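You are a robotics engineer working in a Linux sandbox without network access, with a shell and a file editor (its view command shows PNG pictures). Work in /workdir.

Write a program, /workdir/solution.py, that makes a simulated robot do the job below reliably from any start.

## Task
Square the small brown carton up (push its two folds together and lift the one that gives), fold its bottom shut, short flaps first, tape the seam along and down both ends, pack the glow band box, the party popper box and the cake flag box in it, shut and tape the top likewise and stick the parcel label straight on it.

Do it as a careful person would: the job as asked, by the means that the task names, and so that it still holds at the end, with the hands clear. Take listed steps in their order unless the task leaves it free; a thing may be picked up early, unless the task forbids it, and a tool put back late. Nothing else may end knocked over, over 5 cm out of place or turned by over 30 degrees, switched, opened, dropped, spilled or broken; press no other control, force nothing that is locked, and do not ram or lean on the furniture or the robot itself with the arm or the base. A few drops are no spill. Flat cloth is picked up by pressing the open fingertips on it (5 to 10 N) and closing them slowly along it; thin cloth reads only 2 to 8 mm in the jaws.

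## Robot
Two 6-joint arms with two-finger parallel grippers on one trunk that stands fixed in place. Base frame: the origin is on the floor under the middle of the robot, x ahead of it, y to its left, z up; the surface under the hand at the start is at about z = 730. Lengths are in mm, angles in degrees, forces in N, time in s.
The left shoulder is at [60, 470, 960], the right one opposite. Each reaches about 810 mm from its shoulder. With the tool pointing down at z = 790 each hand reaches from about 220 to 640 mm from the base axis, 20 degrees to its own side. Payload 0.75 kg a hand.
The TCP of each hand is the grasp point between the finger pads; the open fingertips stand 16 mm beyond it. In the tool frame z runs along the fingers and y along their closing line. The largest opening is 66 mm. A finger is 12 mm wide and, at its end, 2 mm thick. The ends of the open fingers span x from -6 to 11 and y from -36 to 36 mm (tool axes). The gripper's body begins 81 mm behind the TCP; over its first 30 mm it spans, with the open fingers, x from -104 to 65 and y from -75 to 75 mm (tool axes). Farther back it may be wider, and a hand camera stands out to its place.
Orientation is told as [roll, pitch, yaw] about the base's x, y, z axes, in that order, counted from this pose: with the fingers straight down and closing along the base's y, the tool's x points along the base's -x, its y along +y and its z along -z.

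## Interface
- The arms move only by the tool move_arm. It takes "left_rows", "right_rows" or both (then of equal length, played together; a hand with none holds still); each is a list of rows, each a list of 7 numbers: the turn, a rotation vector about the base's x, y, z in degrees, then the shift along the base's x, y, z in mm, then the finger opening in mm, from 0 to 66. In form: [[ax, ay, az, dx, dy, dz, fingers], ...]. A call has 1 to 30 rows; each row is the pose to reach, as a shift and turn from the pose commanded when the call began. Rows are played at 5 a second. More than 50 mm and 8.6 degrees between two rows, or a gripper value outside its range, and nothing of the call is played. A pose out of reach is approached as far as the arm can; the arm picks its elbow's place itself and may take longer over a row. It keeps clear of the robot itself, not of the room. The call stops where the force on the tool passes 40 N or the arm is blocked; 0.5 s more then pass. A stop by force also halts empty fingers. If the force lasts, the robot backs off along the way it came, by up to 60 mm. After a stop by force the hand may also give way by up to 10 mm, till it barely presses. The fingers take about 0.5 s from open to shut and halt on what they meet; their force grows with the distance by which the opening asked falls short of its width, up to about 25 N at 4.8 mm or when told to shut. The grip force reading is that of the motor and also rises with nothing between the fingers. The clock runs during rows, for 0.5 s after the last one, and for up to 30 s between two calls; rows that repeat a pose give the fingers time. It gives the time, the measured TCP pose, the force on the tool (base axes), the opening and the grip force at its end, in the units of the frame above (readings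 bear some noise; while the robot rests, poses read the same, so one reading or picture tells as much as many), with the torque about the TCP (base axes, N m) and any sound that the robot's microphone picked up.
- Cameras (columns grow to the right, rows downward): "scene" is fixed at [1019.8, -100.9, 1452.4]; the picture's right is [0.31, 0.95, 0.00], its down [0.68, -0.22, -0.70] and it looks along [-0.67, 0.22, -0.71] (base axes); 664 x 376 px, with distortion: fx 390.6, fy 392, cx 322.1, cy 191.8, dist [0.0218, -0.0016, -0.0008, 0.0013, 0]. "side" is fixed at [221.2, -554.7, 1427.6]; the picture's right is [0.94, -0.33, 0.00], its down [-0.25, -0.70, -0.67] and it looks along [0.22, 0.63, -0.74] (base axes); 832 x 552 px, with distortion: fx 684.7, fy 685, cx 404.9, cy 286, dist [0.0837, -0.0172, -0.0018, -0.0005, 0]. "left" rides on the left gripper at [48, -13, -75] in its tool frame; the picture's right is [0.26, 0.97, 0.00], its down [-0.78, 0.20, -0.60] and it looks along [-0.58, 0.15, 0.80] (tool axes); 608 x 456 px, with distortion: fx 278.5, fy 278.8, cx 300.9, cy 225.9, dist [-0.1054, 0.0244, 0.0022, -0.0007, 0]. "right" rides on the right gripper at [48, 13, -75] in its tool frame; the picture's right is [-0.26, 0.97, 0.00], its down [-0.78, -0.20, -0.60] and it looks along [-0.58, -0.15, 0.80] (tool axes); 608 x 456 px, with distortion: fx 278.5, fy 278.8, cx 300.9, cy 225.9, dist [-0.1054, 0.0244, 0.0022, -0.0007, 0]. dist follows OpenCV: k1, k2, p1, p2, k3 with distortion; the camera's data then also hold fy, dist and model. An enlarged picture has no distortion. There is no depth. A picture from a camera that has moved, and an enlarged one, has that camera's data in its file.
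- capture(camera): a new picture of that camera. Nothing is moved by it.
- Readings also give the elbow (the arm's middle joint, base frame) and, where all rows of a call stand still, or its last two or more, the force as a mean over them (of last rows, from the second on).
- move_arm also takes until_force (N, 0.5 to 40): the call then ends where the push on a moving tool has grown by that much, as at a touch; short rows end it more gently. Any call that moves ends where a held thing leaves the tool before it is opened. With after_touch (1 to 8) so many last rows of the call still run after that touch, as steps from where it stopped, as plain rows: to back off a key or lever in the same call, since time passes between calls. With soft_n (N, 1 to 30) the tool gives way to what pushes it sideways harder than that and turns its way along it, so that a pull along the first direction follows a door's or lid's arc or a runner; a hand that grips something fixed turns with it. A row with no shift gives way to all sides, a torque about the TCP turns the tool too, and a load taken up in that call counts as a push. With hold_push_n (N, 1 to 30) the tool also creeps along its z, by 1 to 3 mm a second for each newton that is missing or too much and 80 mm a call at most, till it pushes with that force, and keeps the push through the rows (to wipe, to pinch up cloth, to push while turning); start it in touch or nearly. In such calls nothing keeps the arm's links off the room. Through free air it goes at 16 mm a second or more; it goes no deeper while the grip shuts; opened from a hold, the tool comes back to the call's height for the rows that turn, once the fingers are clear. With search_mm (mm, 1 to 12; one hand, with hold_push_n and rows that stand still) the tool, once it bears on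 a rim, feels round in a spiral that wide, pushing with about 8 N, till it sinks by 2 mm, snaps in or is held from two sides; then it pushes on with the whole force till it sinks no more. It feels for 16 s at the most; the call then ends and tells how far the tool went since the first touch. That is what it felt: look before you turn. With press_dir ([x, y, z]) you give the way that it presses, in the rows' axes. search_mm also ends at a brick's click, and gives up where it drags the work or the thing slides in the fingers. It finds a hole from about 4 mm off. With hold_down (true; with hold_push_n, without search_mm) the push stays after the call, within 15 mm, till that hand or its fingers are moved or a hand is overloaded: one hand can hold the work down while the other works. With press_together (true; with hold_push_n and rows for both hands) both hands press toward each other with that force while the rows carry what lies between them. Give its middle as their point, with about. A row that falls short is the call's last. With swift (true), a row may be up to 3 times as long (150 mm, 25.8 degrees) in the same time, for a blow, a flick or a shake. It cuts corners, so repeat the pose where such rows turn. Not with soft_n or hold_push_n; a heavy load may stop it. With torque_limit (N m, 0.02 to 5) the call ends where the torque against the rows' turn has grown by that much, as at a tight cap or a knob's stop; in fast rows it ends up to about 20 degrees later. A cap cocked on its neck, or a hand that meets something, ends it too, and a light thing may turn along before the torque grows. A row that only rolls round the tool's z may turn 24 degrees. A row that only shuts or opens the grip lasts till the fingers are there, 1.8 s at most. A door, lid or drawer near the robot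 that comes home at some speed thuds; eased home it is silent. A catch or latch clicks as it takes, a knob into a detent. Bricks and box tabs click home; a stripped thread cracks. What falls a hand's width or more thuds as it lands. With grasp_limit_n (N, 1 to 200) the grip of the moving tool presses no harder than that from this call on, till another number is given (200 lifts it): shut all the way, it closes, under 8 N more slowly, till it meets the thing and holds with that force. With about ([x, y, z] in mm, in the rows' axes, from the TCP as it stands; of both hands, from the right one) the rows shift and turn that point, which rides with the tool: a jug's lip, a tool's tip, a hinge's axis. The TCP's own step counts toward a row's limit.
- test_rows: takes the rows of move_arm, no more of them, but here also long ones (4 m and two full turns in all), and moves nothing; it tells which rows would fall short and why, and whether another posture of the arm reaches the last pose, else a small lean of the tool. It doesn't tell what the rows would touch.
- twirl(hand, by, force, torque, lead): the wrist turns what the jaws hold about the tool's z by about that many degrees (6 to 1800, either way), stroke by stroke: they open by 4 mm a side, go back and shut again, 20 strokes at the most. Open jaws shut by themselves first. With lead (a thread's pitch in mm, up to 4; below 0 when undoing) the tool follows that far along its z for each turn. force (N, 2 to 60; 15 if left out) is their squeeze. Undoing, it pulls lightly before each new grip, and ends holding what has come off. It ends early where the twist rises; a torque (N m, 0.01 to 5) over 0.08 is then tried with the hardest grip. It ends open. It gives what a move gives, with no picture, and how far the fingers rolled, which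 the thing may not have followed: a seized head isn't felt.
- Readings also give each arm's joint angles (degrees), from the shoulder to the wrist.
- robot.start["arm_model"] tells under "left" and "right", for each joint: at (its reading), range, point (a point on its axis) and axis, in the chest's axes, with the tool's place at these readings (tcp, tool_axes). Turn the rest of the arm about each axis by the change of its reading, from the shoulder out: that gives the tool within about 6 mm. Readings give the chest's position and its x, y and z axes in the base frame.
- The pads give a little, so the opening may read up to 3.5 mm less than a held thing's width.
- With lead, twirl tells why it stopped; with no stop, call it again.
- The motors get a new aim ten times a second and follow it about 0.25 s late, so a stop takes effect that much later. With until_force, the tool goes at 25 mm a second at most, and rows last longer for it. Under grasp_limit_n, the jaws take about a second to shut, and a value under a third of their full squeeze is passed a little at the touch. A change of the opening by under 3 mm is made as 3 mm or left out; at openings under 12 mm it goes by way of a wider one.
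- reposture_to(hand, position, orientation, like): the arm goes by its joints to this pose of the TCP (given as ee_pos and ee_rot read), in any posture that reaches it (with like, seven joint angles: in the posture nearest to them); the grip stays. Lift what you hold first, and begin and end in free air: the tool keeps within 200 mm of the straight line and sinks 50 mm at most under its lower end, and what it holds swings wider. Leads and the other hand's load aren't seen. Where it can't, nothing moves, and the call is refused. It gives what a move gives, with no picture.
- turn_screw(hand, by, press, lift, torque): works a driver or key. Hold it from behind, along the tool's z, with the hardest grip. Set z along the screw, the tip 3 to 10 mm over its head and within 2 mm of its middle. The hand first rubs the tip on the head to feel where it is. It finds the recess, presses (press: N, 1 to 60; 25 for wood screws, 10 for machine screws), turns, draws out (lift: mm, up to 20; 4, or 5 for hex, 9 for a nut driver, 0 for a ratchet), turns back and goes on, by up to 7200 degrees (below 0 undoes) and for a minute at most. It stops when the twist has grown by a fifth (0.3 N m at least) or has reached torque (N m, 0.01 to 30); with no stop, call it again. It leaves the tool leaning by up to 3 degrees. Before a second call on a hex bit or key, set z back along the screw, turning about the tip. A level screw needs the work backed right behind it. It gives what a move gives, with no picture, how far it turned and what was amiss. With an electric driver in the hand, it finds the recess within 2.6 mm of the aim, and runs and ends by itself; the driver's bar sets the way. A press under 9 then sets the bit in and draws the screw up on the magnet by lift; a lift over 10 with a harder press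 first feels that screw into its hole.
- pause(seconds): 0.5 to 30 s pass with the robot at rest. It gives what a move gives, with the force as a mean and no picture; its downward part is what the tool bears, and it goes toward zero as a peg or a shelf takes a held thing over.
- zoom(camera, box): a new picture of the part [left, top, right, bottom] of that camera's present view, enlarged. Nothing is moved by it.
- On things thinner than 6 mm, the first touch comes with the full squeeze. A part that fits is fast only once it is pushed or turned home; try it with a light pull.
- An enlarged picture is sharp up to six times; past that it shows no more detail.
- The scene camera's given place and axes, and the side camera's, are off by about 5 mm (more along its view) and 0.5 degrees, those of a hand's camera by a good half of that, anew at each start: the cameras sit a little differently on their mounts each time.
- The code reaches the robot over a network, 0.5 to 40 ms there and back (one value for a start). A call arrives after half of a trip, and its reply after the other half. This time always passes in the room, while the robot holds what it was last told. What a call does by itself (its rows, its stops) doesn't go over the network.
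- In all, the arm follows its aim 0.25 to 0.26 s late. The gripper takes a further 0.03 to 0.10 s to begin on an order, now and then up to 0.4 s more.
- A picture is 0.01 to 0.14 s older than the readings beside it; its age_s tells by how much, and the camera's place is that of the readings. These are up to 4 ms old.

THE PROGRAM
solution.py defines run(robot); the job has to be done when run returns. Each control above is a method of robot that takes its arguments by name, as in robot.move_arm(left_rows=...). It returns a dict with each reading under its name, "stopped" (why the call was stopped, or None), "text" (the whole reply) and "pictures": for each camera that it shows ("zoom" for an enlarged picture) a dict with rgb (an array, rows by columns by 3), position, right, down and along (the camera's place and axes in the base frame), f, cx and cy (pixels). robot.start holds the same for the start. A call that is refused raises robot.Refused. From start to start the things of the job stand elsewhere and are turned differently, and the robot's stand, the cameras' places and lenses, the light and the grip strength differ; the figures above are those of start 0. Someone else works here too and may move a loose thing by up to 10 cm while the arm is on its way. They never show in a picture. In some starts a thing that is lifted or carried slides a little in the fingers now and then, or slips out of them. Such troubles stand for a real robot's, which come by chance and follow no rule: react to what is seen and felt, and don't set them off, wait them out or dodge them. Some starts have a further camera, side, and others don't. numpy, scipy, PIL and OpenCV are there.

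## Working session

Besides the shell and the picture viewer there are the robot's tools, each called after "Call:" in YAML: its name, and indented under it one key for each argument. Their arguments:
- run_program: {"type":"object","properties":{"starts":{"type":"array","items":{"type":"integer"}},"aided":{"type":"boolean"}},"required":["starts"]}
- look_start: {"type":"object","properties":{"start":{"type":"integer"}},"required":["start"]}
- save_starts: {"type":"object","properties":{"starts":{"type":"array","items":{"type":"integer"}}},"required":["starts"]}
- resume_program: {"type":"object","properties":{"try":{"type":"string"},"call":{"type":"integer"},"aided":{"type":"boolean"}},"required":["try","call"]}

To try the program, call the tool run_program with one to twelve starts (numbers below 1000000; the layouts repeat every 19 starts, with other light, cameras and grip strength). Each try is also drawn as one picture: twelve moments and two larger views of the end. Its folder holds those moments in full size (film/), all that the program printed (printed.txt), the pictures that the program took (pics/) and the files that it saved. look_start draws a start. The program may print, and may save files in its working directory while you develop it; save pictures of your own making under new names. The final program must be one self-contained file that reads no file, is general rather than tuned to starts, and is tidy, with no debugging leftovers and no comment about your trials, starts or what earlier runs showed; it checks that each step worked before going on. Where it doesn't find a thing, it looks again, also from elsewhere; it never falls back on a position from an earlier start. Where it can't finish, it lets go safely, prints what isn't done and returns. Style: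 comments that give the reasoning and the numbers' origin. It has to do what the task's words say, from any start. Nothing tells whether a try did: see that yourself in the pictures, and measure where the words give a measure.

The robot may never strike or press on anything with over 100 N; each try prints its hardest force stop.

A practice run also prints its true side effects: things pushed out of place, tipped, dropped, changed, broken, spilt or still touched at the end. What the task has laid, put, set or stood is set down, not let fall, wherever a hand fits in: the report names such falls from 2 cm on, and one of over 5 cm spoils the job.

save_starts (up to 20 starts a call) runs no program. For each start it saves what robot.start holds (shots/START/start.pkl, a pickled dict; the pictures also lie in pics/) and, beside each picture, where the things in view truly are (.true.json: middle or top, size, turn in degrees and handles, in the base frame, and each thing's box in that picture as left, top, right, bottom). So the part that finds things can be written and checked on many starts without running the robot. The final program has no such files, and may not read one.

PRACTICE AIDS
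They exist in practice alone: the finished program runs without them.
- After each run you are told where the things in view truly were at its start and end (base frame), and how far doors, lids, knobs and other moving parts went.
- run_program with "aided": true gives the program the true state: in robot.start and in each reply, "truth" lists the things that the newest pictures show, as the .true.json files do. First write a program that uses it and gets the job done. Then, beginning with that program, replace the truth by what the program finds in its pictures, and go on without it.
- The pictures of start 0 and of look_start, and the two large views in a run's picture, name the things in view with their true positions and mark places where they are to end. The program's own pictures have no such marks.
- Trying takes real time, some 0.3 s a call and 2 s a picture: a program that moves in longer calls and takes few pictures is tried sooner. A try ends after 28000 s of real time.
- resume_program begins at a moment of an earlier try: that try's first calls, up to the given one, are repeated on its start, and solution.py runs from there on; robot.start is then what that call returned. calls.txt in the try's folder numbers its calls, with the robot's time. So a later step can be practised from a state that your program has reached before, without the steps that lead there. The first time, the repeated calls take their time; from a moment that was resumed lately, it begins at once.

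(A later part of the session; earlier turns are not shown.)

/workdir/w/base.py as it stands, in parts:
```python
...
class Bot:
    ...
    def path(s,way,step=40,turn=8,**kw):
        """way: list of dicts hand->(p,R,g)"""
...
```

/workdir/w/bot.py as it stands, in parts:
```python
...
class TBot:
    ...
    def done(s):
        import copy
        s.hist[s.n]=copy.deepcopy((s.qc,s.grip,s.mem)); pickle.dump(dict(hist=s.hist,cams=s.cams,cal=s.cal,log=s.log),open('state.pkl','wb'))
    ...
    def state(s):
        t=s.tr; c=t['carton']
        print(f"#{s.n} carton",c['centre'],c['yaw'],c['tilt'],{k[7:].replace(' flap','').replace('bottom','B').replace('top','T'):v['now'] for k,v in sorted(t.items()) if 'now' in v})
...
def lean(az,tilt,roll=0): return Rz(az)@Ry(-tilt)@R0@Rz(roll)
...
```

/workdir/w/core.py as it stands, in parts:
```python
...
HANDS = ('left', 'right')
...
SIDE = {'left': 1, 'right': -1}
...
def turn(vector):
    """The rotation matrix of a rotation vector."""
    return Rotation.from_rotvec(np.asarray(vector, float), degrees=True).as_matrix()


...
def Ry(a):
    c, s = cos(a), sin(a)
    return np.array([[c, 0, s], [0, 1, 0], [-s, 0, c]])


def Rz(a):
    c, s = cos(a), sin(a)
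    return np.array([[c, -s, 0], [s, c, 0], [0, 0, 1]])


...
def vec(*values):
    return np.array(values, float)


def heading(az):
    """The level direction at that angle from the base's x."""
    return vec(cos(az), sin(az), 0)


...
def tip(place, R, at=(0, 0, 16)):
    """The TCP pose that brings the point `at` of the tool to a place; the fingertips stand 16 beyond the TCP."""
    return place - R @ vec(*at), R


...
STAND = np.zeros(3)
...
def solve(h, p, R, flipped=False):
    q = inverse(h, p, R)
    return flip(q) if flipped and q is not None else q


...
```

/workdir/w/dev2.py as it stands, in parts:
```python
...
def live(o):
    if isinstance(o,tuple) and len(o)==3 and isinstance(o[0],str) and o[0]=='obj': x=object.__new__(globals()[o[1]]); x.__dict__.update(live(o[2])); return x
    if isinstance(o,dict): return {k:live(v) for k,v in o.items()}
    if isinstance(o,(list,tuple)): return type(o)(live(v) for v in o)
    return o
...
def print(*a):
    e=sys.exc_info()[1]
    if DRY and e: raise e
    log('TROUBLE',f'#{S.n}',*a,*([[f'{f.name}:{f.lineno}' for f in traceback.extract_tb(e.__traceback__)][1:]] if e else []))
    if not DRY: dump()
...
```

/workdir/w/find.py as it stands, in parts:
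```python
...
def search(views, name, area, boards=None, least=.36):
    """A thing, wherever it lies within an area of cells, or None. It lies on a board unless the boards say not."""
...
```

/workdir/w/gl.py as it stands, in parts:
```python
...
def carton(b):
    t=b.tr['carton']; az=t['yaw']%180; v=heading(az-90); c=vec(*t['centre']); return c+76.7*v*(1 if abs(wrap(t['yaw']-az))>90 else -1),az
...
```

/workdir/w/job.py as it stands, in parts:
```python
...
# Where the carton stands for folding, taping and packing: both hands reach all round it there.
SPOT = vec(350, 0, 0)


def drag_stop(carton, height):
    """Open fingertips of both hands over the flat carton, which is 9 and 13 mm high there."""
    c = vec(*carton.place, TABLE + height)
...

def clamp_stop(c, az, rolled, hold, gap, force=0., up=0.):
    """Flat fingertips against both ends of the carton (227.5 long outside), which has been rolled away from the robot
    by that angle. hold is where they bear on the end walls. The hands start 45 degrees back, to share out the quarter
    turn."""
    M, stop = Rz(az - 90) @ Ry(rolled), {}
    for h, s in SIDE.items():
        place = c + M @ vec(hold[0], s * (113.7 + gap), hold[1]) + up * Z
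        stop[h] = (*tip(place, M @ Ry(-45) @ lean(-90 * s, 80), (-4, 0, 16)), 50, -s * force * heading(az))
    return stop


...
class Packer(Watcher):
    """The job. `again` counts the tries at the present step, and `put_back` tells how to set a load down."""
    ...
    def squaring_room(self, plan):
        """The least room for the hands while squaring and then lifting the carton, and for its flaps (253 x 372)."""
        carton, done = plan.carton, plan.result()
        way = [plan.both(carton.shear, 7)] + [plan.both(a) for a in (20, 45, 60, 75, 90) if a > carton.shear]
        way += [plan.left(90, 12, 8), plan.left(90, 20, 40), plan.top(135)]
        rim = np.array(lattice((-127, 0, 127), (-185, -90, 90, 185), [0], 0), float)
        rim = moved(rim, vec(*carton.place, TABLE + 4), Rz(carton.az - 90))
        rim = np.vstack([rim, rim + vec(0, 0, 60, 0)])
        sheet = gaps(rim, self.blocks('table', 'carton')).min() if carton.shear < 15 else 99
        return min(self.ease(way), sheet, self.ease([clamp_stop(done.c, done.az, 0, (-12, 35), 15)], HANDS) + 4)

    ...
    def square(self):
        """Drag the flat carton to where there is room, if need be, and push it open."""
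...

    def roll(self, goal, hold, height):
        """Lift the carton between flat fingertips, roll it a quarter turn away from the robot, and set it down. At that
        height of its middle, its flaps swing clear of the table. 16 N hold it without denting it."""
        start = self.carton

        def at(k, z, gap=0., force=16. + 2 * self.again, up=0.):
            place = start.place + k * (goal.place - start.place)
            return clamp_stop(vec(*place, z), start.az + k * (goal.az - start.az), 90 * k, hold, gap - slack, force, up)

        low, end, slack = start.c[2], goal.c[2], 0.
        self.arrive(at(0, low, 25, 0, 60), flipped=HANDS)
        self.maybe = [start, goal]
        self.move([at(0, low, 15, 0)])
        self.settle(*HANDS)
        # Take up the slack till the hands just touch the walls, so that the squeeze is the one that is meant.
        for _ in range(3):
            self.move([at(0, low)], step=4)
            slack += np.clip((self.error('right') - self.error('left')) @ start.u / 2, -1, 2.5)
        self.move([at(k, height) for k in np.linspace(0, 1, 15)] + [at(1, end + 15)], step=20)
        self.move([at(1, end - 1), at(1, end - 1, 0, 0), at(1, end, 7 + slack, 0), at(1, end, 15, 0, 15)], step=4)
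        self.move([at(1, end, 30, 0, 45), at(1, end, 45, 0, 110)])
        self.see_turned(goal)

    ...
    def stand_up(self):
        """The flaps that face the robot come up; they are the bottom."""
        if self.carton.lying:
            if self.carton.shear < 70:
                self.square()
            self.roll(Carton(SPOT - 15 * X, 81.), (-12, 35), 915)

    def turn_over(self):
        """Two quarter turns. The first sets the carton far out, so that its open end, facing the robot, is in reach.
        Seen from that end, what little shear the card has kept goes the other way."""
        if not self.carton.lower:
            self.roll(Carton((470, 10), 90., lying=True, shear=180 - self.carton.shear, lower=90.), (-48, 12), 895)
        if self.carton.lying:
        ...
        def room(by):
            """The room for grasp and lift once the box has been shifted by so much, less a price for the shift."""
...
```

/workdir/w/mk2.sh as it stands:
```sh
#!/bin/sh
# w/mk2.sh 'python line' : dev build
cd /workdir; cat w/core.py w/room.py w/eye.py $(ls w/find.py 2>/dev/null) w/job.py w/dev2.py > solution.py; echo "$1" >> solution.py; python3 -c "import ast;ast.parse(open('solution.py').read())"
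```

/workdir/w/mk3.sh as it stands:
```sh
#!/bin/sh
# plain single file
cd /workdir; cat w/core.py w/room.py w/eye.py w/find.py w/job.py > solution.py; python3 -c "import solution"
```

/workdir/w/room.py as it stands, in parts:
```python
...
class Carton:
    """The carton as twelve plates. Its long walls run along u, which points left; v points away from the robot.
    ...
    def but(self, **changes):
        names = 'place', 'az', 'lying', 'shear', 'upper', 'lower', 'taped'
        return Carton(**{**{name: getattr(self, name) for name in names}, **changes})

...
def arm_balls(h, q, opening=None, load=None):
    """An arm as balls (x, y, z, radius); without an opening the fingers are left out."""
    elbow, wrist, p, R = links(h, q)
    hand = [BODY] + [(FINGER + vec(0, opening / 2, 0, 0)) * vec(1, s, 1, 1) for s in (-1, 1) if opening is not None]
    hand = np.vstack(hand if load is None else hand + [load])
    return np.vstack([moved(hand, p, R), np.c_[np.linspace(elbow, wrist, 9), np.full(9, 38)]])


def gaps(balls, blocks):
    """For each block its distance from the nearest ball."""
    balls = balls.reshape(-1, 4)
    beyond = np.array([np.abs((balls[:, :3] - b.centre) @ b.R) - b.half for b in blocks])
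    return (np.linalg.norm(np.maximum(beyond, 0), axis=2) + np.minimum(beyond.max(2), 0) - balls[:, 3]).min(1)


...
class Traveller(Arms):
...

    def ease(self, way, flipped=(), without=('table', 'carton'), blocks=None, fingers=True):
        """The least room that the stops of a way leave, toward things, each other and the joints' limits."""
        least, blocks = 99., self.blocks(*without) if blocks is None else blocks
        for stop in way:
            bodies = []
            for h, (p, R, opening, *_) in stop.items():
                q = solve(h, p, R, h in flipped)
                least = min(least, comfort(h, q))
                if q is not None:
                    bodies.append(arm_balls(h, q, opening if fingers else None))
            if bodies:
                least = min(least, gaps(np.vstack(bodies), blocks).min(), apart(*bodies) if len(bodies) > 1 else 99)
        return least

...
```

```bash
cd /workdir && sed -n '/def off_the_stand/,/def drawing_out/p' w/job.py && sed -n '/^class Arms/,$p' w/core.py && grep -n "STAND" w/*.py | grep -E "core|room|eye|job|find" | cut -c1-160
```

```text
    def off_the_stand(self, h, p, R):
        """The tool, leant away from the robot as far as it takes to reach a place next to its stand. The robot
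        keeps 12 mm off the stand by its own readings. A light box tips by that much as the jaws close."""
        axis = np.cross(R[:, 1], Z)
        for away in range(0, 21, 4):
            leant = turn(away * np.sign(axis[1]) * axis) @ R
            q = solve(h, p, leant)
            if q is None:
                break
            true_and_read = np.vstack([arm_balls(h, posture, 66) for posture in (q, q - self.offset[h])])
            if gaps(true_and_read, self.room['stand']) > 17 + 4 * self.again:
                break
        return leant

    def sink(self, h, p):
        """Lower the tool to a place in short stages. False if it stays 4.5 too high: a finger has landed on
        something."""
        most = max(self.error(h)[2], 0) + 4.5 + 2 * self.again
        for left in (12, 6, 0):
            self.go(h, p + left * Z, step=8)
            if self.error(h)[2] > most:
                return False
        return True

    def drawing_out(self, name, h, by):
class Arms:
    """Moves in true coordinates, on arms that sag, stick and read wrong.

    For each hand: a true joint angle is its reading plus `offset`, `aim` is the true posture wanted, and `sent` is the
    command that brings the arm there. `sense` tells on which side of its friction each joint lies (-1 to 1), `push` is
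    the wrench that the tool is to exert, and `load` is the shape of what it carries.

    A way is a list of stops. A stop gives for one hand or both (TCP, tool axes, opening, push); what is None or left
    out stays as it was."""

    def __init__(self, robot):
        self.robot, self.last, STAND[:] = robot, robot.start, 0
        self.offset = {h: np.zeros(6) for h in HANDS}
        self.friction = {h: np.ones(6) for h in HANDS}
        self.sag = {h: np.zeros(6) for h in HANDS}
        self.grip = {h: self.last[h + '_width'] for h in HANDS}
        self.load = dict.fromkeys(HANDS)
        self.aim, self.push, self.sent, self.sense, self.trim, self.unsure = {}, {}, {}, {}, {}, {}
        self.heard = []
        for h in HANDS:
            self.adopt(h)

    def call(self, name, **arguments):
        """Call a control and keep its readings and sounds. Returns why it fell short, if it did."""
        try:
            self.last = getattr(self.robot, name)(**arguments)
        except self.robot.Refused as refusal:
            raise Trouble(f'the robot refused a move: {refusal}')
        self.heard += ' '.join(re.findall(r'heard: (.*)', self.last['text'])).replace(',', ' ').split()
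        short = re.search(r'\w+ hand out of reach.*', self.last['text'])
        return self.last['stopped'] or short and short.group()

    def reading(self, h):
        """The joint readings. They are rounded to 0.1 degree, a millimetre at the hand, so the pose reading refines
        them."""
        # The third of the seven angles belongs to a joint that these arms don't have.
        coarse = np.delete(np.array(self.last[h + '_joint angles'], float), 2)
        R = Rotation.from_euler('xyz', self.last[h + '_ee_rot'], degrees=True).as_matrix() @ DOWN
        fine = inverse(h, self.last[h + '_ee_pos'] + STAND, R, coarse)
        return coarse if fine is None or np.abs(fine - coarse).max() > .5 else fine

    def joints(self, h):
        return self.reading(h) + self.offset[h]

    def pose(self, h):
        return forward(h, self.joints(h))

    def goal(self, h):
        return forward(h, self.aim[h])

    def error(self, h):
        """How far the TCP is from its goal: a millimetre or two in free air, more where something holds it back."""
        return self.pose(h)[0] - self.goal(h)[0]

    def width(self, h):
        return self.last[h + '_width']

    def adopt(self, h):
        """Take the posture as it is for the aim, as the robot does after a stop."""
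        self.aim[h], self.sent[h], self.unsure[h] = self.joints(h), self.reading(h), True
        self.sense[h], self.trim[h], self.push[h] = np.zeros(6), np.zeros(6), np.zeros(6)

    def correct(self, h, offset):
        self.aim[h], self.offset[h] = self.aim[h] + offset - self.offset[h], offset

    def lag(self, h, q, sense):
        """By how many degrees the joints come to rest off their command. Gravity pulls shoulder, elbow and wrist down,
        the shoulder the more the farther out the wrist is, and friction leaves each joint short by a band. The figures
        are the joints' measured rest errors; gauge adapts them to this robot."""
        out = np.hypot(*(links(h, q)[1] - shoulder(h))[:2])
        middle = vec(0, .11 + .0023 * out, .385, 0, .075, 0) + self.sag[h]
        band = vec(.205, .62 + .00077 * out, .505, .3, .295, .3) * self.friction[h]
        return middle - sense * band + self.trim[h]

    def gauge(self):
        """Swing all joints 1.5 degrees either way, which is more than the band, to measure friction and sag."""
        home, lags, model = dict(self.aim), [], []
        for side in (1, -1):
            self.play([{h: (home[h] + side * t, self.grip[h], np.zeros(6)) for h in HANDS}
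                       for t in (-1, -.5, 0, .5, 1, 1.3, 1.5, 1.5)])
            lags.append({h: self.reading(h) - self.sent[h] for h in HANDS})
            model.append({h: self.lag(h, self.aim[h], side) for h in HANDS})
        for h in HANDS:
            self.friction[h] *= np.clip((lags[1][h] - lags[0][h]) / (model[1][h] - model[0][h]), .4, 2)
            self.sag[h] += np.clip((lags[0][h] + lags[1][h] - model[0][h] - model[1][h]) / 2, -.4, .4)

    def jump(self, h, q):
        """Go to a posture by the joints. Rows are relative, so this is the only move that can bend the wrist over or
        make the command exactly known again after a stop."""
        sense, self.trim[h] = np.clip(self.sense[h] + (q - self.aim[h]) / .05, -1, 1), np.zeros(6)
        sent = q - self.offset[h] - self.lag(h, q, sense)
        p, R = forward(h, sent)
        stopped = self.call('reposture_to', hand=h, position=(p - STAND).tolist(), like=np.insert(sent, 2, 0).tolist(),
                            orientation=Rotation.from_matrix(R @ DOWN).as_euler('xyz', degrees=True).tolist())
        self.aim[h], self.sent[h], self.sense[h], self.unsure[h] = q, sent, sense, False
        if stopped or np.abs(self.joints(h) - q).max() > 6:
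            self.adopt(h)
            raise Stopped(f'the {h} arm did not take its posture')

    def plan(self, way, step, twist):
        """Joint rows along the straight lines between stops, at most `step` mm, `twist` degrees and 4 N apart."""
        hands = [h for h in HANDS if any(h in stop for stop in way)]
        now = {h: (*self.goal(h), self.grip[h], self.push[h]) for h in hands}
        q, rows = dict(self.aim), []
        for stop in way:
            to = {h: [a if b is None else b for a, b in zip(now[h], (*stop.get(h, ()), *[None] * 4))] for h in hands}
            for h in hands:
                to[h][3] = to[h][3] if len(to[h][3]) == 6 else wrench(to[h][3])
            spin = {h: rotvec(to[h][1] @ now[h][1].T) for h in hands}
            count = int(max(max(norm(to[h][0] - now[h][0]) / step, norm(spin[h]) / twist,
                                norm(to[h][3] - now[h][3]) / 4) for h in hands) - 1e-6) + 1
            for t in np.arange(1, count + 1) / count:
                for h in hands:
                    p = now[h][0] + t * (to[h][0] - now[h][0])
                    q[h] = inverse(h, p, turn(t * spin[h]) @ now[h][1], q[h])
                    if q[h] is None or margin(q[h] - self.offset[h]) < 1:
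                        raise Trouble(f'the {h} arm does not reach {np.round(p)}')
                rows.append({h: (q[h], *(now[h][k] + t * (to[h][k] - now[h][k]) for k in (2, 3))) for h in hands})
            now = to
        return rows

    def play(self, rows, **options):
        """Play rows of true postures, with what push, offset, sag and friction add to their commands."""
        hands = list(rows[0])
        sent, sense, steps = dict(self.sent), dict(self.sense), []
        wish = {h: self.aim[h] + give(h, self.aim[h], self.push[h]) for h in hands}
        for row in rows:
            before = dict(sent)
            for h, (q, _, push) in row.items():
                q = q + give(h, q, push)
                sense[h] = np.clip(sense[h] + (q - wish[h]) / .05, -1, 1)
                wish[h], sent[h] = q, q - self.offset[h] - self.lag(h, q, sense[h])
            ends = [(forward(h, before[h]), forward(h, sent[h])) for h in hands]
            # A row may be 50 mm and 8.6 degrees long, and a call 30 rows.
            parts = int(max(max(norm(b[0] - a[0]) / 48, norm(rotvec(b[1] @ a[1].T)) / 8.3) for a, b in ends)) + 1
            for t in np.arange(1, parts + 1) / parts:
                steps.append({h: (before[h] + t * (sent[h] - before[h]), sense[h], *row[h]) for h in hands})
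        held = {h: (self.sent[h], self.sense[h], self.aim[h], self.grip[h], self.push[h]) for h in HANDS}
        for _ in range(len(steps) // 30 + 6):
            batch, arguments = steps[:30], {}
            for h in batch[0]:
                p0, R0 = forward(h, self.sent[h])
                poses = [(*forward(h, s[h][0]), s[h][3]) for s in batch]
                arguments[h + '_rows'] = [np.r_[rotvec(R @ R0.T), p - p0, np.clip(g, 0, 66)].tolist()
                                          for p, R, g in poses]
            stopped = self.call('move_arm', **arguments, **options)
            if stopped:
                for h in HANDS:
                    self.adopt(h)
                if 'left the tool' not in stopped:
                    raise Stopped(stopped)
                for h in HANDS:
                    if self.load[h] is not None and self.width(h) < 8:
                        self.load[h] = None
                        raise Dropped(stopped)
                # The robot also reports a loss when fingers only leave a thing that they pressed on. Then go on.
                row = re.search(r'row (\d+)', stopped)
                steps = [{**held, **s} for s in steps[min(int(row.group(1)) if row else 1, len(steps)) - 1:]]
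                continue
            for h in batch[0]:
                self.sent[h], self.sense[h], self.aim[h], self.grip[h], self.push[h] = batch[-1][h]
            steps = steps[30:]
            if not steps:
                return
        raise Stopped('the move was ended again and again')

    def move(self, way, step=40., twist=7., **options):
        self.play(self.plan(way, step, twist), **options)

    def go(self, h, p=None, R=None, g=None, push=None, **options):
        self.move([{h: (p, R, g, push)}], **options)

    def shift(self, h, by, **options):
        self.go(h, self.goal(h)[0] + by, **options)

    def settle(self, *hands, within=.7, tries=2):
        """Trim away what error is left in free air; one of 8 mm or more means a contact. A joint that has to come back
        is first taken 0.4 degrees past its aim, so that it arrives from the same side of its friction."""
        for _ in range(tries):
            back, there = {}, {}
            for h in hands:
                if within < norm(self.error(h)) < 8:
                    miss = self.aim[h] - self.joints(h)
                    side = np.where(self.sense[h] < 0, -1., 1.)
                    again = (miss * side < -.03) | (np.abs(self.sense[h]) < 1)
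                    self.trim[h] = self.trim[h] - np.clip(miss, -.6, .6)
                    back[h] = (self.aim[h] - .4 * side * again, self.grip[h], self.push[h])
                    there[h] = (self.aim[h], self.grip[h], self.push[h])
            if back:
                self.play([back, back, there])
w/core.py:134:STAND = np.zeros(3)
w/core.py:138:    return vec(60, -470 * SIGN[h], 960) + STAND
w/core.py:214:        self.robot, self.last, STAND[:] = robot, robot.start, 0
w/core.py:241:        fine = inverse(h, self.last[h + '_ee_pos'] + STAND, R, coarse)
w/core.py:295:        stopped = self.call('reposture_to', hand=h, position=(p - STAND).tolist(), like=np.insert(sent, 2, 0).tolist(),
w/job.py:36:        views, self.rig, STAND[:] = [], None, 0
w/job.py:49:        STAND[2] = -height_error(views)
w/job.py:51:            view.p = view.p + STAND
```

View /workdir/runs/115_start1016/film.png

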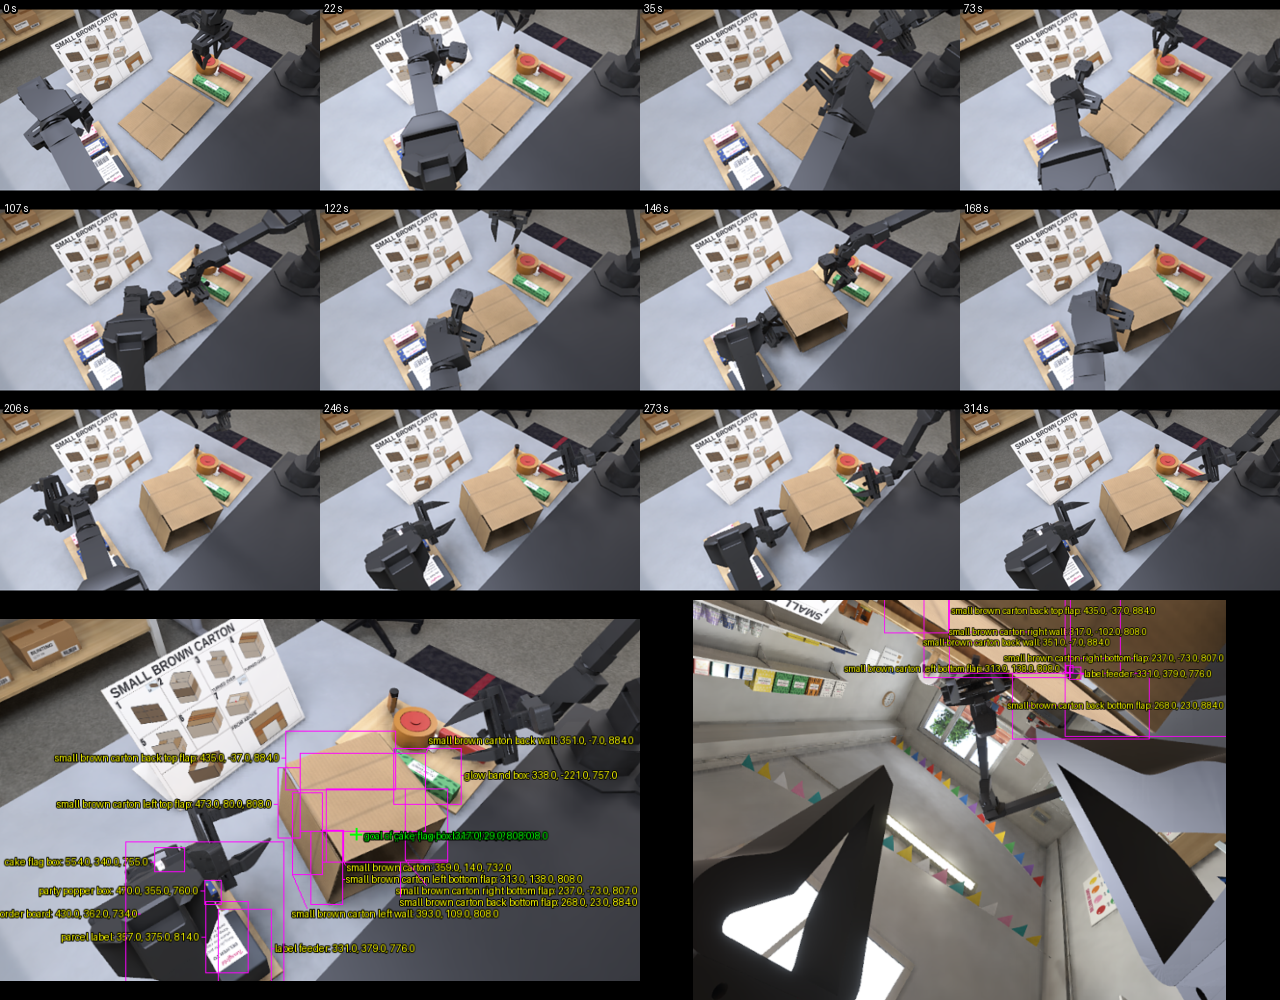

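```bash
cd /workdir && sed -n '/^def run/,$p' w/dev2.py | cut -c1-220; w/mk2.sh "UNTIL=3"
```

```text
def run(robot):
    global P,S
    P=Packer.__new__(Packer); P.load={}; S=Spy(robot); S.where=''; Packer.__init__(P,S); first=0
    if robot.start['clock']>1:
        import glob
        key=lambda r:np.r_[r['left_joint angles'],r['right_joint angles']]
        for f in sorted(glob.glob('/workdir/runs/*/keys.pkl'))[::-1]:
            c=[(np.abs(q-key(robot.start)).max()+abs(t-robot.start['clock'])/20,k) for k,(t,q) in pickle.load(open(f,'rb')).items()]
            if min(c)[0]<1.5 and os.path.dirname(f)!=os.getcwd() and (not RESUME or any(r in f for r in RESUME)): break
        else: log('no state'); return
        d=pickle.load(open(f.replace('keys','state'),'rb'))['states']; first=min(c)[1]; log('resumed',f,first,round(min(c)[0],2))
        S.n,S.tr,state=d[first]; P.__dict__.update(live(state)); STAND[:]=state.get('STAND',0); STATES.update({k:v for k,v in d.items() if k<first})
        KEYS.update({k:v for k,v in pickle.load(open(f,'rb')).items() if k<first})
    try:
        for k,(name,step) in list(enumerate(P.steps()))[first:UNTIL]:
            P.step=k; P.STAND=STAND.copy(); STATES[k]=copy.deepcopy((S.n,S.tr,plain({a:b for a,b in P.__dict__.items() if a not in('robot','last','put_back')})))
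            KEYS[k]=(P.last['clock'],np.r_[P.last['left_joint angles'],P.last['right_joint angles']])
            log(f'== {k} {name} at call {S.n}, {time.time()-S.t0:.0f}s',__import__('resource').getrusage(0).ru_maxrss//1024,'MB')
            if not P.attempt(name,step): P.let_go(); raise Trouble('gave up')
            if not DRY: dump()
        STATES[k+1]=copy.deepcopy((S.n,S.tr,plain({a:b for a,b in P.__dict__.items() if a not in('robot','last','put_back')})))
        KEYS[k+1]=(P.last['clock'],np.r_[P.last['left_joint angles'],P.last['right_joint angles']])
        log(f'== done at call {S.n}, {time.time()-S.t0:.0f}s')
    except Exception as e: log('FAILED',f'#{S.n}',repr(e),[f'{f.name}:{f.lineno}' for f in traceback.extract_tb(e.__traceback__)][1:]) if not isinstance(e,Stopped) else log('FAILED',f'#{S.n}',[f'{f.name}:{f.lineno}' for 
    if not DRY: dump()
```

Call:
run_program:
  starts: [1016]
  aided: true

```text
start 1016: the program ran to its end; ended at 211 s after 113 calls; force stops 0; side effects: none; picture: runs/116_start1016/film.png
truly, at the start (base frame, mm): small brown carton middle [394.0, 90.0, 732.0], turned -87.0 degrees; glow band box middle [338.0, -221.0, 757.0], turned 3.0 degrees; small brown carton inside top [349.0, 88.0, 808.0], turned -87.0 degrees; party popper box middle [470.0, 355.0, 760.0], turned 80.0 degrees; cake flag box middle [554.0, 340.0, 755.0], turned 80.0 degrees; parcel label middle [357.0, 375.0, 814.0], turned 80.0 degrees; label feeder middle [331.0, 379.0, 776.0], turned 80.0 degrees; order board middle [430.0, 362.0, 734.0], turned 80.0 degrees; small brown carton back bottom flap middle [312.0, -63.0, 741.0], turned to 0.0 degrees (shut 90.0, open 0.0); small brown carton back wall middle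 [400.0, -59.0, 741.0], turned to 178.0 degrees (shut 90.0, open 0.0); yellow birthday t-shirt middle [350.0, 619.0, 758.0], its own corners (two of the hem, then the upper outer ends) [[287.0, 637.0, 732.0], [316.0, 550.0, 732.0], [346.0, 523.0, 731.0], [306.0, 701.0, 731.0]], the middle of its top edge [450.0, 598.0, 732.0], 20% lying open; small brown carton front bottom flap middle [305.0, 86.0, 732.0], turned to 0.0 degrees (shut 90.0, open 0.0); small brown carton left bottom flap middle [307.0, 122.0, 738.0], turned to 0.0 degrees (shut 90.0, open 0.0); small brown carton back top flap middle [489.0, -55.0, 741.0], turned to 0.0 degrees (shut 90.0, open 0.0); small brown carton left wall middle [392.0, 126.0, 738.0], turned to 2.0 degrees (shut 90.0, open 0.0); small brown carton front top flap middle [482.0, 94.0, 732.0], turned to 0.0 degrees (shut 90.0, open 0.0)
truly, at the end (base frame, mm): small brown carton middle [258.0, 15.0, 856.0], turned -99.0 degrees; glow band box middle [338.0, -221.0, 757.0], turned 3.0 degrees; small brown carton inside top [334.0, 2.0, 901.0], turned -99.0 degrees; party popper box middle [470.0, 355.0, 760.0], turned 80.0 degrees; cake flag box middle [554.0, 340.0, 755.0], turned 80.0 degrees; parcel label middle [357.0, 375.0, 814.0], turned 80.0 degrees; small brown carton right bottom flap middle [316.0, -107.0, 941.0], turned to -0.0 degrees (shut 90.0, open 0.0); small brown carton left bottom flap middle [353.0, 114.0, 941.0], turned to 0.0 degrees (shut 90.0, open 0.0); small brown carton front bottom flap middle [258.0, 15.0, 945.0], turned to 0.0 degrees (shut 90.0, open 0.0); small brown carton back bottom flap middle [410.0, -8.0, 945.0], turned to 0.0 degrees (shut 90.0, open 0.0); small brown carton right wall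 middle [316.0, -107.0, 856.0], turned to 90.8 degrees (shut 90.0, open 0.0); small brown carton left wall middle [353.0, 114.0, 856.0], turned to 90.8 degrees (shut 90.0, open 0.0); small brown carton back wall middle [410.0, -8.0, 856.0], turned to 89.2 degrees (shut 90.0, open 0.0); red tape gun middle [404.0, -337.0, 768.0], turned 3.0 degrees; small brown carton right top flap middle [316.0, -107.0, 772.0], turned to -0.0 degrees (shut 90.0, open 0.0); small brown carton left top flap middle [353.0, 114.0, 772.0], turned to -0.0 degrees (shut 90.0, open 0.0)
truly, parts that move: small brown carton back bottom flap turns from 90 (shut) to 0 (open) degrees: 0 at the start, 0 to 0 on the way, 0 at the end; small brown carton back wall turns from 90 (shut) to 0 (open) degrees: 178 at the start, 46 to 178 on the way, 89.2 at the end; small brown carton front bottom flap turns from 90 (shut) to 0 (open) degrees: 0 at the start, 0 to 0 on the way, 0 at the end; small brown carton left bottom flap turns from 90 (shut) to 0 (open) degrees: 0 at the start, 0 to 0 on the way, 0 at the end; small brown carton back top flap turns from 90 (shut) to 0 (open) degrees: 0 at the start, 0 to 0.7 on the way, 0.7 at the end; small brown carton left wall turns from 90 (shut) to 0 (open) degrees: 2 at the start, 2 to 134 on the way, 90.8 at the end; small brown carton front top flap turns from 90 (shut) to 0 (open) degrees: 0 at the start, 0 to 0.2 on the way, 0.2 at the end; small brown carton left top flap turns from 90 (shut) to 0 (open) degrees: 0 at the start, 0 to 0 on the way, -0 at the end
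```

```bash
cd /workdir && cut -c1-200 runs/116_start1016/log.txt | grep -E "carton|==|TROUBLE|offset" | head -30; sed -n '/^def live/,/^def /p' w/dev2.py | head -20; cat > w/t50.py <<'EOF'
import sys,pickle,glob,os
src=''.join(open(f'/workdir/w/{n}.py').read() for n in('core','room','eye','find','job'))
exec(src)
d2=open('/workdir/w/dev2.py').read()
import re as _re
exec(_re.search(r'^def live.*?(?=^def |^[A-Za-z_]+=)',d2,_re.S|_re.M).group())
def load(d,k):
    st=pickle.load(open(d+'/state.pkl','rb'))['states']
    if k not in st: return None
    P=Packer.__new__(Packer); P.__dict__.update(live(st[k][2])); STAND[:]=st[k][2].get('STAND',0); P.again=0
    return P
def stand_gap(P,carton,hold=(-12,35),gap=15):
    out=[]
    for h in HANDS:
        p,R,o,_=clamp_stop(carton.c,carton.az,0,hold,gap)[h]; q=solve(h,p,R,True)
        out+=[float(gaps(arm_balls(h,x,50),P.room['stand'])[0]) for x in (q,q-P.offset[h])] if q is not None else [-99,-99]
    return np.round(out)
if __name__=='__main__':
    P=load('/workdir/runs/116_start1016',2)
    print(STAND,{h:np.round(P.offset[h],1) for h in HANDS})
    print('now',P.carton.place,P.carton.az,stand_gap(P,P.carton))
    bad=P.carton.but(place=(355,3),az=70,shear=81.4); print('failed',stand_gap(P,bad))
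    rows=[]
    for d in sorted(glob.glob('/workdir/runs/09[0-9]_*')+glob.glob('/workdir/runs/1[01][0-9]_*')):
        try: P=load(d,2)
        except Exception as e: continue
        if P and P.carton.lying: rows.append((min(stand_gap(P,P.carton)),os.path.basename(d),np.round(P.carton.place),round(P.carton.az),stand_gap(P,P.carton),round(STAND[2])))
    seen=set()
    for r in sorted(rows,key=lambda r:r[0]):
        key=(r[0],r[3],tuple(r[2]))
        if key not in seen and len(seen)<14: seen.add(key); print(*r[1:])
EOF
python3 w/t50.py
```

```text
== 0 looking round at call 0, 0s 96 MB
   glow b:[-3,-1] party :[2,-7] cake f:[1,-8] tape g:[-4,-2] label :[4,-6] order :[5,-7] tape g:[-2,-1] carton:[-0,-4]
== 1 squaring the carton at call 45, 101s 276 MB
#49 carton v28 [396.9,12.3] az 91.9 sh 2 [0,0,0,0] r0.50 | true [397.9,15.1] az 93.0 sh 2 [0,0,0,0] 
#59 carton v32 [381.4,33.1] az 75.1 sh 2 [0,0,0,0] r0.54 | true [381.9,37.3] az 76.0 sh 2 [0,0,0,0] 
#69 carton v36 [377.7,37.4] az 73.6 sh 2 [0,0,0,0] r0.53 | true [378.3,40.9] az 74.0 sh 2 [0,0,0,0] 
#91 carton v40 [366,8.1] az 71.3 sh 84 [0,0,0,0] r0.51 | true [367.6,9.5] az 72.0 sh 84 [0,0,0,0] 
== 2 standing it bottom up at call 91, 192s 287 MB
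#113 carton v44 [332.5,1.4] az 80.3 sh 89 [2,0,2,-2] r0.46 | true [334,4] az 81.0 sh 91 [0,0,-0,0] 
== done at call 113, 231s
def live(o):
    if isinstance(o,tuple) and len(o)==3 and isinstance(o[0],str) and o[0]=='obj': x=object.__new__(globals()[o[1]]); x.__dict__.update(live(o[2])); return x
    if isinstance(o,dict): return {k:live(v) for k,v in o.items()}
    if isinstance(o,(list,tuple)): return type(o)(live(v) for v in o)
    return o
def true_thing(name,T):
[ 0.    0.   -6.25] {'left': array([-0.8, -0.8, -0. ,  4.5, -0.7, -2.2]), 'right': array([-1.6, -0.8, -0.3,  3.5,  2.4, -0.7])}
now [366.01032506   8.12781729] 71.28341220058194 [175. 163.  18.  11.]
failed [169. 158.   5.  -3.]
097_start47 [378.   6.] 69 [195. 184.  18.  11.] -7
116_start1016 [366.   8.] 71 [175. 163.  18.  11.] -6
091_start28 [383.   6.] 71 [193. 181.  31.  23.] -7
114_start52 [351.  12.] 94 [68. 49. 98. 91.] -4
097_start37 [371. -11.] 80 [144. 137.  66.  50.] -4
097_start34 [396. -25.] 106 [ 60.  60. 192. 194.] 0
114_start53 [389. -27.] 104 [ 60.  60. 179. 181.] 0
091_start25 [405.  -6.] 74 [202. 209.  66.  61.] 1
097_start41 [343. -15.] 88 [81. 81. 69. 61.] -3
109_start40 [359.   2.] 83 [120. 115.  63.  69.] 2
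091_start29 [375. -30.] 101 [ 64.  69. 152. 157.] 2
109_start1010 [350. -12.] 89 [86. 86. 79. 72.] -2
094_start23 [404. -23.] 102 [ 84.  73. 187. 197.] -2
109_start23 [394. -28.] 100 [ 89.  73. 166. 177.] -1
```

```bash
cd /workdir && cat > w/t51.py <<'EOF'
__name__='x'
exec(open('/workdir/w/t50.py').read())
P=load('/workdir/runs/116_start1016',2)
goal=Carton(SPOT-15*X,81.)
for place,az in (((355,3),70),((345,0),66),((340,0),62),((340,10),110),((335,10),116)):
    bad=P.carton.but(place=place,az=az,shear=81.4); print(place,az)
    for hold in ((-12,35),(-2,39),(8,43),(18,47),(18,35),(-12,47)):
        way=[]
        for k,z,gap,up in [(0,bad.c[2],25,60),(0,bad.c[2],15,0),(0,bad.c[2],0,0)]+[(k,915,0,0) for k in np.linspace(0,1,7)]+[(1,goal.c[2],0,0),(1,goal.c[2],15,15),(1,goal.c[2],30,45),(1,goal.c[2],45,110)]:
            pl=bad.place+k*(goal.place-bad.place); way.append(clamp_stop(vec(*pl,z),az+k*(81-az),90*k,hold,gap,0,up))
        print('  ',hold,stand_gap(P,bad,hold),[round(P.ease([s],HANDS)) for s in way])
EOF
python3 w/t51.py
```

```text
(355, 3) 70
   (-12, 35) [169. 158.   5.  -3.] [34, 5, 8, 63, 67, 68, 67, 65, 62, 58, 34, 42, 50, 44]
   (-2, 39) [178. 167.  14.   6.] [45, 14, 18, 63, 67, 68, 67, 65, 61, 58, 24, 34, 50, 44]
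   (8, 43) [188. 177.  23.  16.] [54, 18, 24, 63, 66, 67, 66, 64, 61, 57, 14, 27, 42, 44]
   (18, 47) [197. 187.  33.  25.] [56, 21, 25, 63, 66, 67, 66, 64, 61, 57, 4, 19, 32, 44]
   (18, 35) [197. 186.  26.  19.] [55, 9, 15, 63, 66, 67, 67, 64, 61, 58, 4, 19, 33, 45]
   (-12, 47) [169. 158.  15.  -3.] [42, 15, 17, 63, 67, 68, 67, 64, 61, 57, 34, 40, 49, 43]
(345, 0) 66
   (-12, 35) [175. 165.  -8. -26.] [17, -8, -5, 56, 61, 63, 64, 63, 61, 58, 34, 42, 50, 44]
   (-2, 39) [185. 174.  -0. -17.] [26, 0, 1, 56, 60, 63, 63, 62, 60, 58, 24, 34, 50, 44]
   (8, 43) [194. 184.   6.  -7.] [35, 6, 8, 56, 60, 62, 63, 62, 60, 57, 14, 27, 42, 44]
   (18, 47) [203. 193.  13.   2.] [44, 13, 16, 56, 60, 62, 62, 61, 60, 57, 4, 19, 32, 44]
   (18, 35) [203. 193.   2.  -3.] [37, 2, 6, 56, 60, 62, 63, 62, 60, 58, 4, 19, 33, 45]
   (-12, 47) [175. 165.  -8. -18.] [27, -8, -2, 56, 60, 63, 63, 62, 60, 57, 34, 40, 49, 43]
(340, 0) 62
   (-12, 35) [187. 177. -25. -30.] [11, -25, -18, 47, 53, 57, 59, 60, 59, 58, 34, 42, 50, 44]
   (-2, 39) [196. 186. -16. -26.] [16, -16, -9, 47, 53, 57, 59, 59, 59, 58, 24, 34, 50, 44]
   (8, 43) [205. 195.  -7. -22.] [23, -7, 0, 47, 53, 56, 58, 59, 59, 57, 14, 27, 42, 44]
   (18, 47) [213. 204.   2. -16.] [31, 2, 7, 47, 52, 56, 58, 59, 58, 57, 4, 19, 32, 44]
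   (18, 35) [213. 204.  -5. -16.] [22, -5, -4, 47, 53, 57, 59, 59, 59, 58, 4, 19, 33, 45]
   (-12, 47) [187. 177. -19. -27.] [23, -19, -18, 47, 53, 56, 58, 59, 58, 57, 34, 40, 49, 43]
(340, 10) 110
   (-12, 35) [ -3. -16. 154. 136.] [23, -3, -1, 67, 78, 86, 90, 93, 76, 58, 34, 42, 50, 44]
   (-2, 39) [  5.  -7. 163. 146.] [32, 5, 8, 69, 78, 85, 90, 91, 75, 58, 24, 34, 50, 44]
   (8, 43) [ 13.   3. 173. 155.] [42, 13, 16, 69, 78, 85, 89, 86, 74, 57, 14, 27, 42, 44]
   (18, 47) [ 22.  12. 182. 164.] [52, 21, 21, 69, 78, 84, 88, 82, 73, 57, 4, 19, 32, 44]
   (18, 35) [ 14.  10. 182. 164.] [45, 9, 9, 68, 77, 84, 82, 77, 74, 58, 4, 19, 33, 45]
   (-12, 47) [ -0. -16. 154. 136.] [32, 0, 5, 69, 79, 86, 90, 93, 75, 57, 34, 40, 49, 43]
(335, 10) 116
   (-12, 35) [-24. -34. 174. 157.] [11, -24, -18, 55, 67, 77, 84, 89, 78, 58, 34, 42, 50, 44]
   (-2, 39) [-15. -30. 183. 166.] [17, -15, -9, 55, 67, 76, 83, 88, 77, 58, 24, 34, 50, 44]
   (8, 43) [ -6. -22. 192. 175.] [24, -6, 0, 55, 67, 76, 83, 85, 76, 57, 14, 27, 42, 44]
   (18, 47) [  3. -13. 201. 184.] [32, 3, 8, 55, 66, 75, 82, 80, 73, 57, 4, 19, 32, 44]
   (18, 35) [ -5. -13. 201. 183.] [23, -5, -4, 55, 67, 76, 82, 77, 74, 58, 4, 19, 33, 45]
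   (-12, 47) [-19. -26. 174. 157.] [23, -19, -18, 55, 67, 77, 84, 89, 77, 57, 34, 40, 49, 43]
```

```bash
cd /workdir && python3 - <<'EOF'
s=open('w/job.py').read()
def rep(old,new):
    global s
    assert s.count(old)==1,old
    s=s.replace(old,new)
rep('''def clamp_stop(c, az, rolled, hold, gap, force=0., up=0.):
    """Flat fingertips against both ends of the carton (227.5 long outside), which has been rolled away from the robot
    by that angle. hold is where they bear on the end walls. The hands start 45 degrees back, to share out the quarter
    turn."""
    M, stop = Rz(az - 90) @ Ry(rolled), {}
    for h, s in SIDE.items():
        place = c + M @ vec(hold[0], s * (113.7 + gap), hold[1]) + up * Z
        stop[h] = (*tip(place, M @ Ry(-45) @ lean(-90 * s, 80), (-4, 0, 16)), 50, -s * force * heading(az))
    return stop
''','''def clamp_stop(c, az, rolled, hold, gap, force=0., up=0., by=90):
    """Flat fingertips against both ends of the carton (227.5 long outside), which has been rolled away from the robot
    so far, out of `by` degrees. hold is where they bear on the end walls. The hands begin half of the roll back, to
    share it out. Without a roll they come more from above, which keeps them over the robot's stand."""
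    M, stop = Rz(az - 90) @ Ry(rolled), {}
    for h, s in SIDE.items():
        place = c + M @ vec(hold[0], s * (113.7 + gap), hold[1]) + up * Z
        R = M @ Ry(-by / 2) @ lean(-90 * s, 80 if by else 60)
        stop[h] = (*tip(place, R, (-4, 0, 16)), 50, -s * force * heading(az))
    return stop
''')
open('/tmp/job_new.py','w').write(s)
EOF
cat > w/t51.py <<'EOF'
__name__='x'
exec(open('/workdir/w/t50.py').read())
exec(open('/tmp/job_new.py').read())
P=load('/workdir/runs/116_start1016',2)
for place,az in (((366,8),71),((355,3),70),((345,0),66),((340,0),62),((320,0),85),((340,10),110),((335,10),116)):
    bad=P.carton.but(place=place,az=az,shear=81.4); print(place,az); goal=bad.but(place=(385,0),az=87.)
    for fl in ((),HANDS):
      for hold in ((0,40),):
        way=[]
        for k,z,gap,up in [(0,bad.c[2],25,60),(0,bad.c[2],15,0),(0,bad.c[2],0,0)]+[(k,825,0,0) for k in np.linspace(0,1,3)]+[(1,goal.c[2],0,0),(1,goal.c[2],15,15),(1,goal.c[2],30,45),(1,goal.c[2],45,110)]:
            pl=bad.place+k*(goal.place-bad.place); way.append(clamp_stop(vec(*pl,z),az+k*(goal.az-az),0,hold,gap,0,up,0))
        sg=[]
        for h in HANDS:
            q=solve(h,*way[1][h][:2],h in fl); sg+=[round(float(gaps(arm_balls(h,x,50),P.room['stand'])[0])) for x in (q,q-P.offset[h])] if q is not None else [None]
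        print('  ',fl,hold,sg,[round(P.ease([s],fl)) for s in way],np.round(q) if q is not None else None)
EOF
python3 w/t51.py
```

```text
(366, 8) 71
   () (0, 40) [193, 184, 60, 42] [48, 27, 30, 42, 66, 65, 50, 57, 76, 91] [  41.   17.  138.  138.   40. -161.]
   ('left', 'right') (0, 40) [193, 185, 60, 46] [48, 60, 60, 55, 66, 65, 50, 57, 76, 91] [ 41.  17. 138. -42. -40.  19.]
(355, 3) 70
   () (0, 40) [186, 177, 50, 32] [46, 18, 20, 32, 65, 65, 50, 57, 76, 91] [  43.   15.  141.  143.   40. -164.]
   ('left', 'right') (0, 40) [186, 179, 50, 38] [46, 50, 53, 55, 65, 65, 50, 57, 76, 91] [ 43.  15. 141. -37. -40.  16.]
(345, 0) 66
   () (0, 40) [192, 179, 38, 24] [38, -1, 0, 8, 63, 65, 50, 57, 76, 91] [  49.   14.  145.  157.   40. -170.]
   ('left', 'right') (0, 40) [192, 183, 38, 32] [39, 38, 40, 53, 63, 65, 50, 57, 76, 91] [ 49.  14. 145. -23. -40.  10.]
(340, 0) 62
   () (0, 40) [197, 184, 24, 9] [-1, -19, -19, -15, 55, 65, 50, 57, 76, 91] [  55.   13.  147.  171.   40. -176.]
   ('left', 'right') (0, 40) [197, 188, 24, 14] [34, 24, 30, 39, 60, 65, 50, 57, 76, 91] [ 55.  13. 147.  -9. -40.   4.]
(320, 0) 85
   () (0, 40) [96, 85, 63, 47] [73, 51, 57, 71, 70, 65, 50, 57, 76, 91] [  33.   17.  137.  111.   47. -152.]
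   ('left', 'right') (0, 40) [96, 86, 63, 49] [73, 51, 61, 72, 70, 65, 50, 57, 76, 91] [ 33.  17. 137. -69. -47.  28.]
(340, 10) 110
   () (0, 40) [41, 34, 172, 161] [47, 12, 14, 25, 68, 65, 50, 57, 76, 91] [  25.   35.  101.   71.   66. -130.]
   ('left', 'right') (0, 40) [41, 31, 172, 153] [47, 41, 44, 58, 68, 65, 50, 57, 76, 91] [  25.   35.  101. -109.  -66.   50.]
(335, 10) 116
   () (0, 40) [26, 18, 188, 177] [19, -12, -11, -5, 66, 65, 50, 57, 76, 91] [  25.   38.   93.   66.   71. -128.]
   ('left', 'right') (0, 40) [26, 17, 188, 163] [37, 26, 33, 41, 66, 65, 50, 57, 76, 91] [  25.   38.   93. -114.  -71.   52.]
```

```bash
cd /workdir && python3 - <<'EOF'
s=open('/tmp/job_new.py').read()
def rep(old,new):
    global s
    assert s.count(old)==1,old
    s=s.replace(old,new)
rep('''    def roll(self, goal, hold, height):
        """Lift the carton between flat fingertips, roll it a quarter turn away from the robot, and set it down. At that
        height of its middle, its flaps swing clear of the table. 16 N hold it without denting it."""
        start = self.carton

        def at(k, z, gap=0., force=16. + 2 * self.again, up=0.):
            place = start.place + k * (goal.place - start.place)
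            return clamp_stop(vec(*place, z), start.az + k * (goal.az - start.az), 90 * k, hold, gap - slack, force, up)
''','''    def roll(self, goal, hold, height, by=90):
        """Lift the carton between flat fingertips, roll it away from the robot, and set it down. At that height of its
        middle, its flaps swing clear of the table. 16 N hold it without denting it."""
        start = self.carton

        def at(k, z, gap=0., force=16. + 2 * self.again, up=0.):
            place, az = start.place + k * (goal.place - start.place), start.az + k * (goal.az - start.az)
            return clamp_stop(vec(*place, z), az, by * k, hold, gap - slack, force, up, by)
''')
rep('''                self.square()
            self.roll(Carton(SPOT - 15 * X, 81.), (-12, 35), 915)
''','''                self.square()
            # A carton that lies askew can have an end too near the robot's stand for the roll's hold. It is set
            # straight and farther out first.
            stop = clamp_stop(self.carton.c, self.carton.az, 0, HOLD, 15)
            if min(self.stand_gap(h, solve(h, *stop[h][:2], True)) for h in HANDS) < 20 + 15 * self.again:
                self.roll(self.carton.but(place=SPOT + 35 * X, az=87.), (0, 40), self.carton.c[2] + 15, by=0)
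            self.roll(Carton(SPOT - 15 * X, 81.), HOLD, 915)
''')
rep("clamp_stop(done.c, done.az, 0, (-12, 35), 15)","clamp_stop(done.c, done.az, 0, HOLD, 15)")
rep('''SPOT = vec(350, 0, 0)
''','''SPOT = vec(350, 0, 0)
# Where the lying carton's end walls are held to stand it up, ahead of and over their middle: high enough for the hands
# to clear the things on the table both before and after the roll.
HOLD = (-12, 35)
''')
rep('''        """The tool, leant away from the robot as far as it takes to reach a place next to its stand. The robot
        keeps 12 mm off the stand by its own readings. A light box tips by that much as the jaws close."""
''','''        """The tool, leant away from the robot as far as it takes to reach a place next to its stand. A light box tips
        by that much as the jaws close."""
''')
rep('''            if q is None:
                break
            true_and_read = np.vstack([arm_balls(h, posture, 66) for posture in (q, q - self.offset[h])])
            if gaps(true_and_read, self.room['stand']) > 17 + 4 * self.again:
                break
''','''            if q is None or self.stand_gap(h, q) > 17 + 4 * self.again:
                break
''')
open('w/job.py','w').write(s)
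s=open('w/room.py').read()
rep('''    def ease(self, way,''','''    def stand_gap(self, h, q):
        """A posture's distance from the robot's stand, truly or as read. The robot keeps 12 mm off by its readings."""
        if q is None:
            return 0.
        return gaps(np.vstack([arm_balls(h, q - by, 66) for by in (0, self.offset[h])]), self.room['stand'])[0]

    def ease(self, way,''')
open('w/room.py','w').write(s)
EOF
w/mk3.sh; awk 'length>120' solution.py; w/mk2.sh "UNTIL=4"
```

```text
(no output)
```

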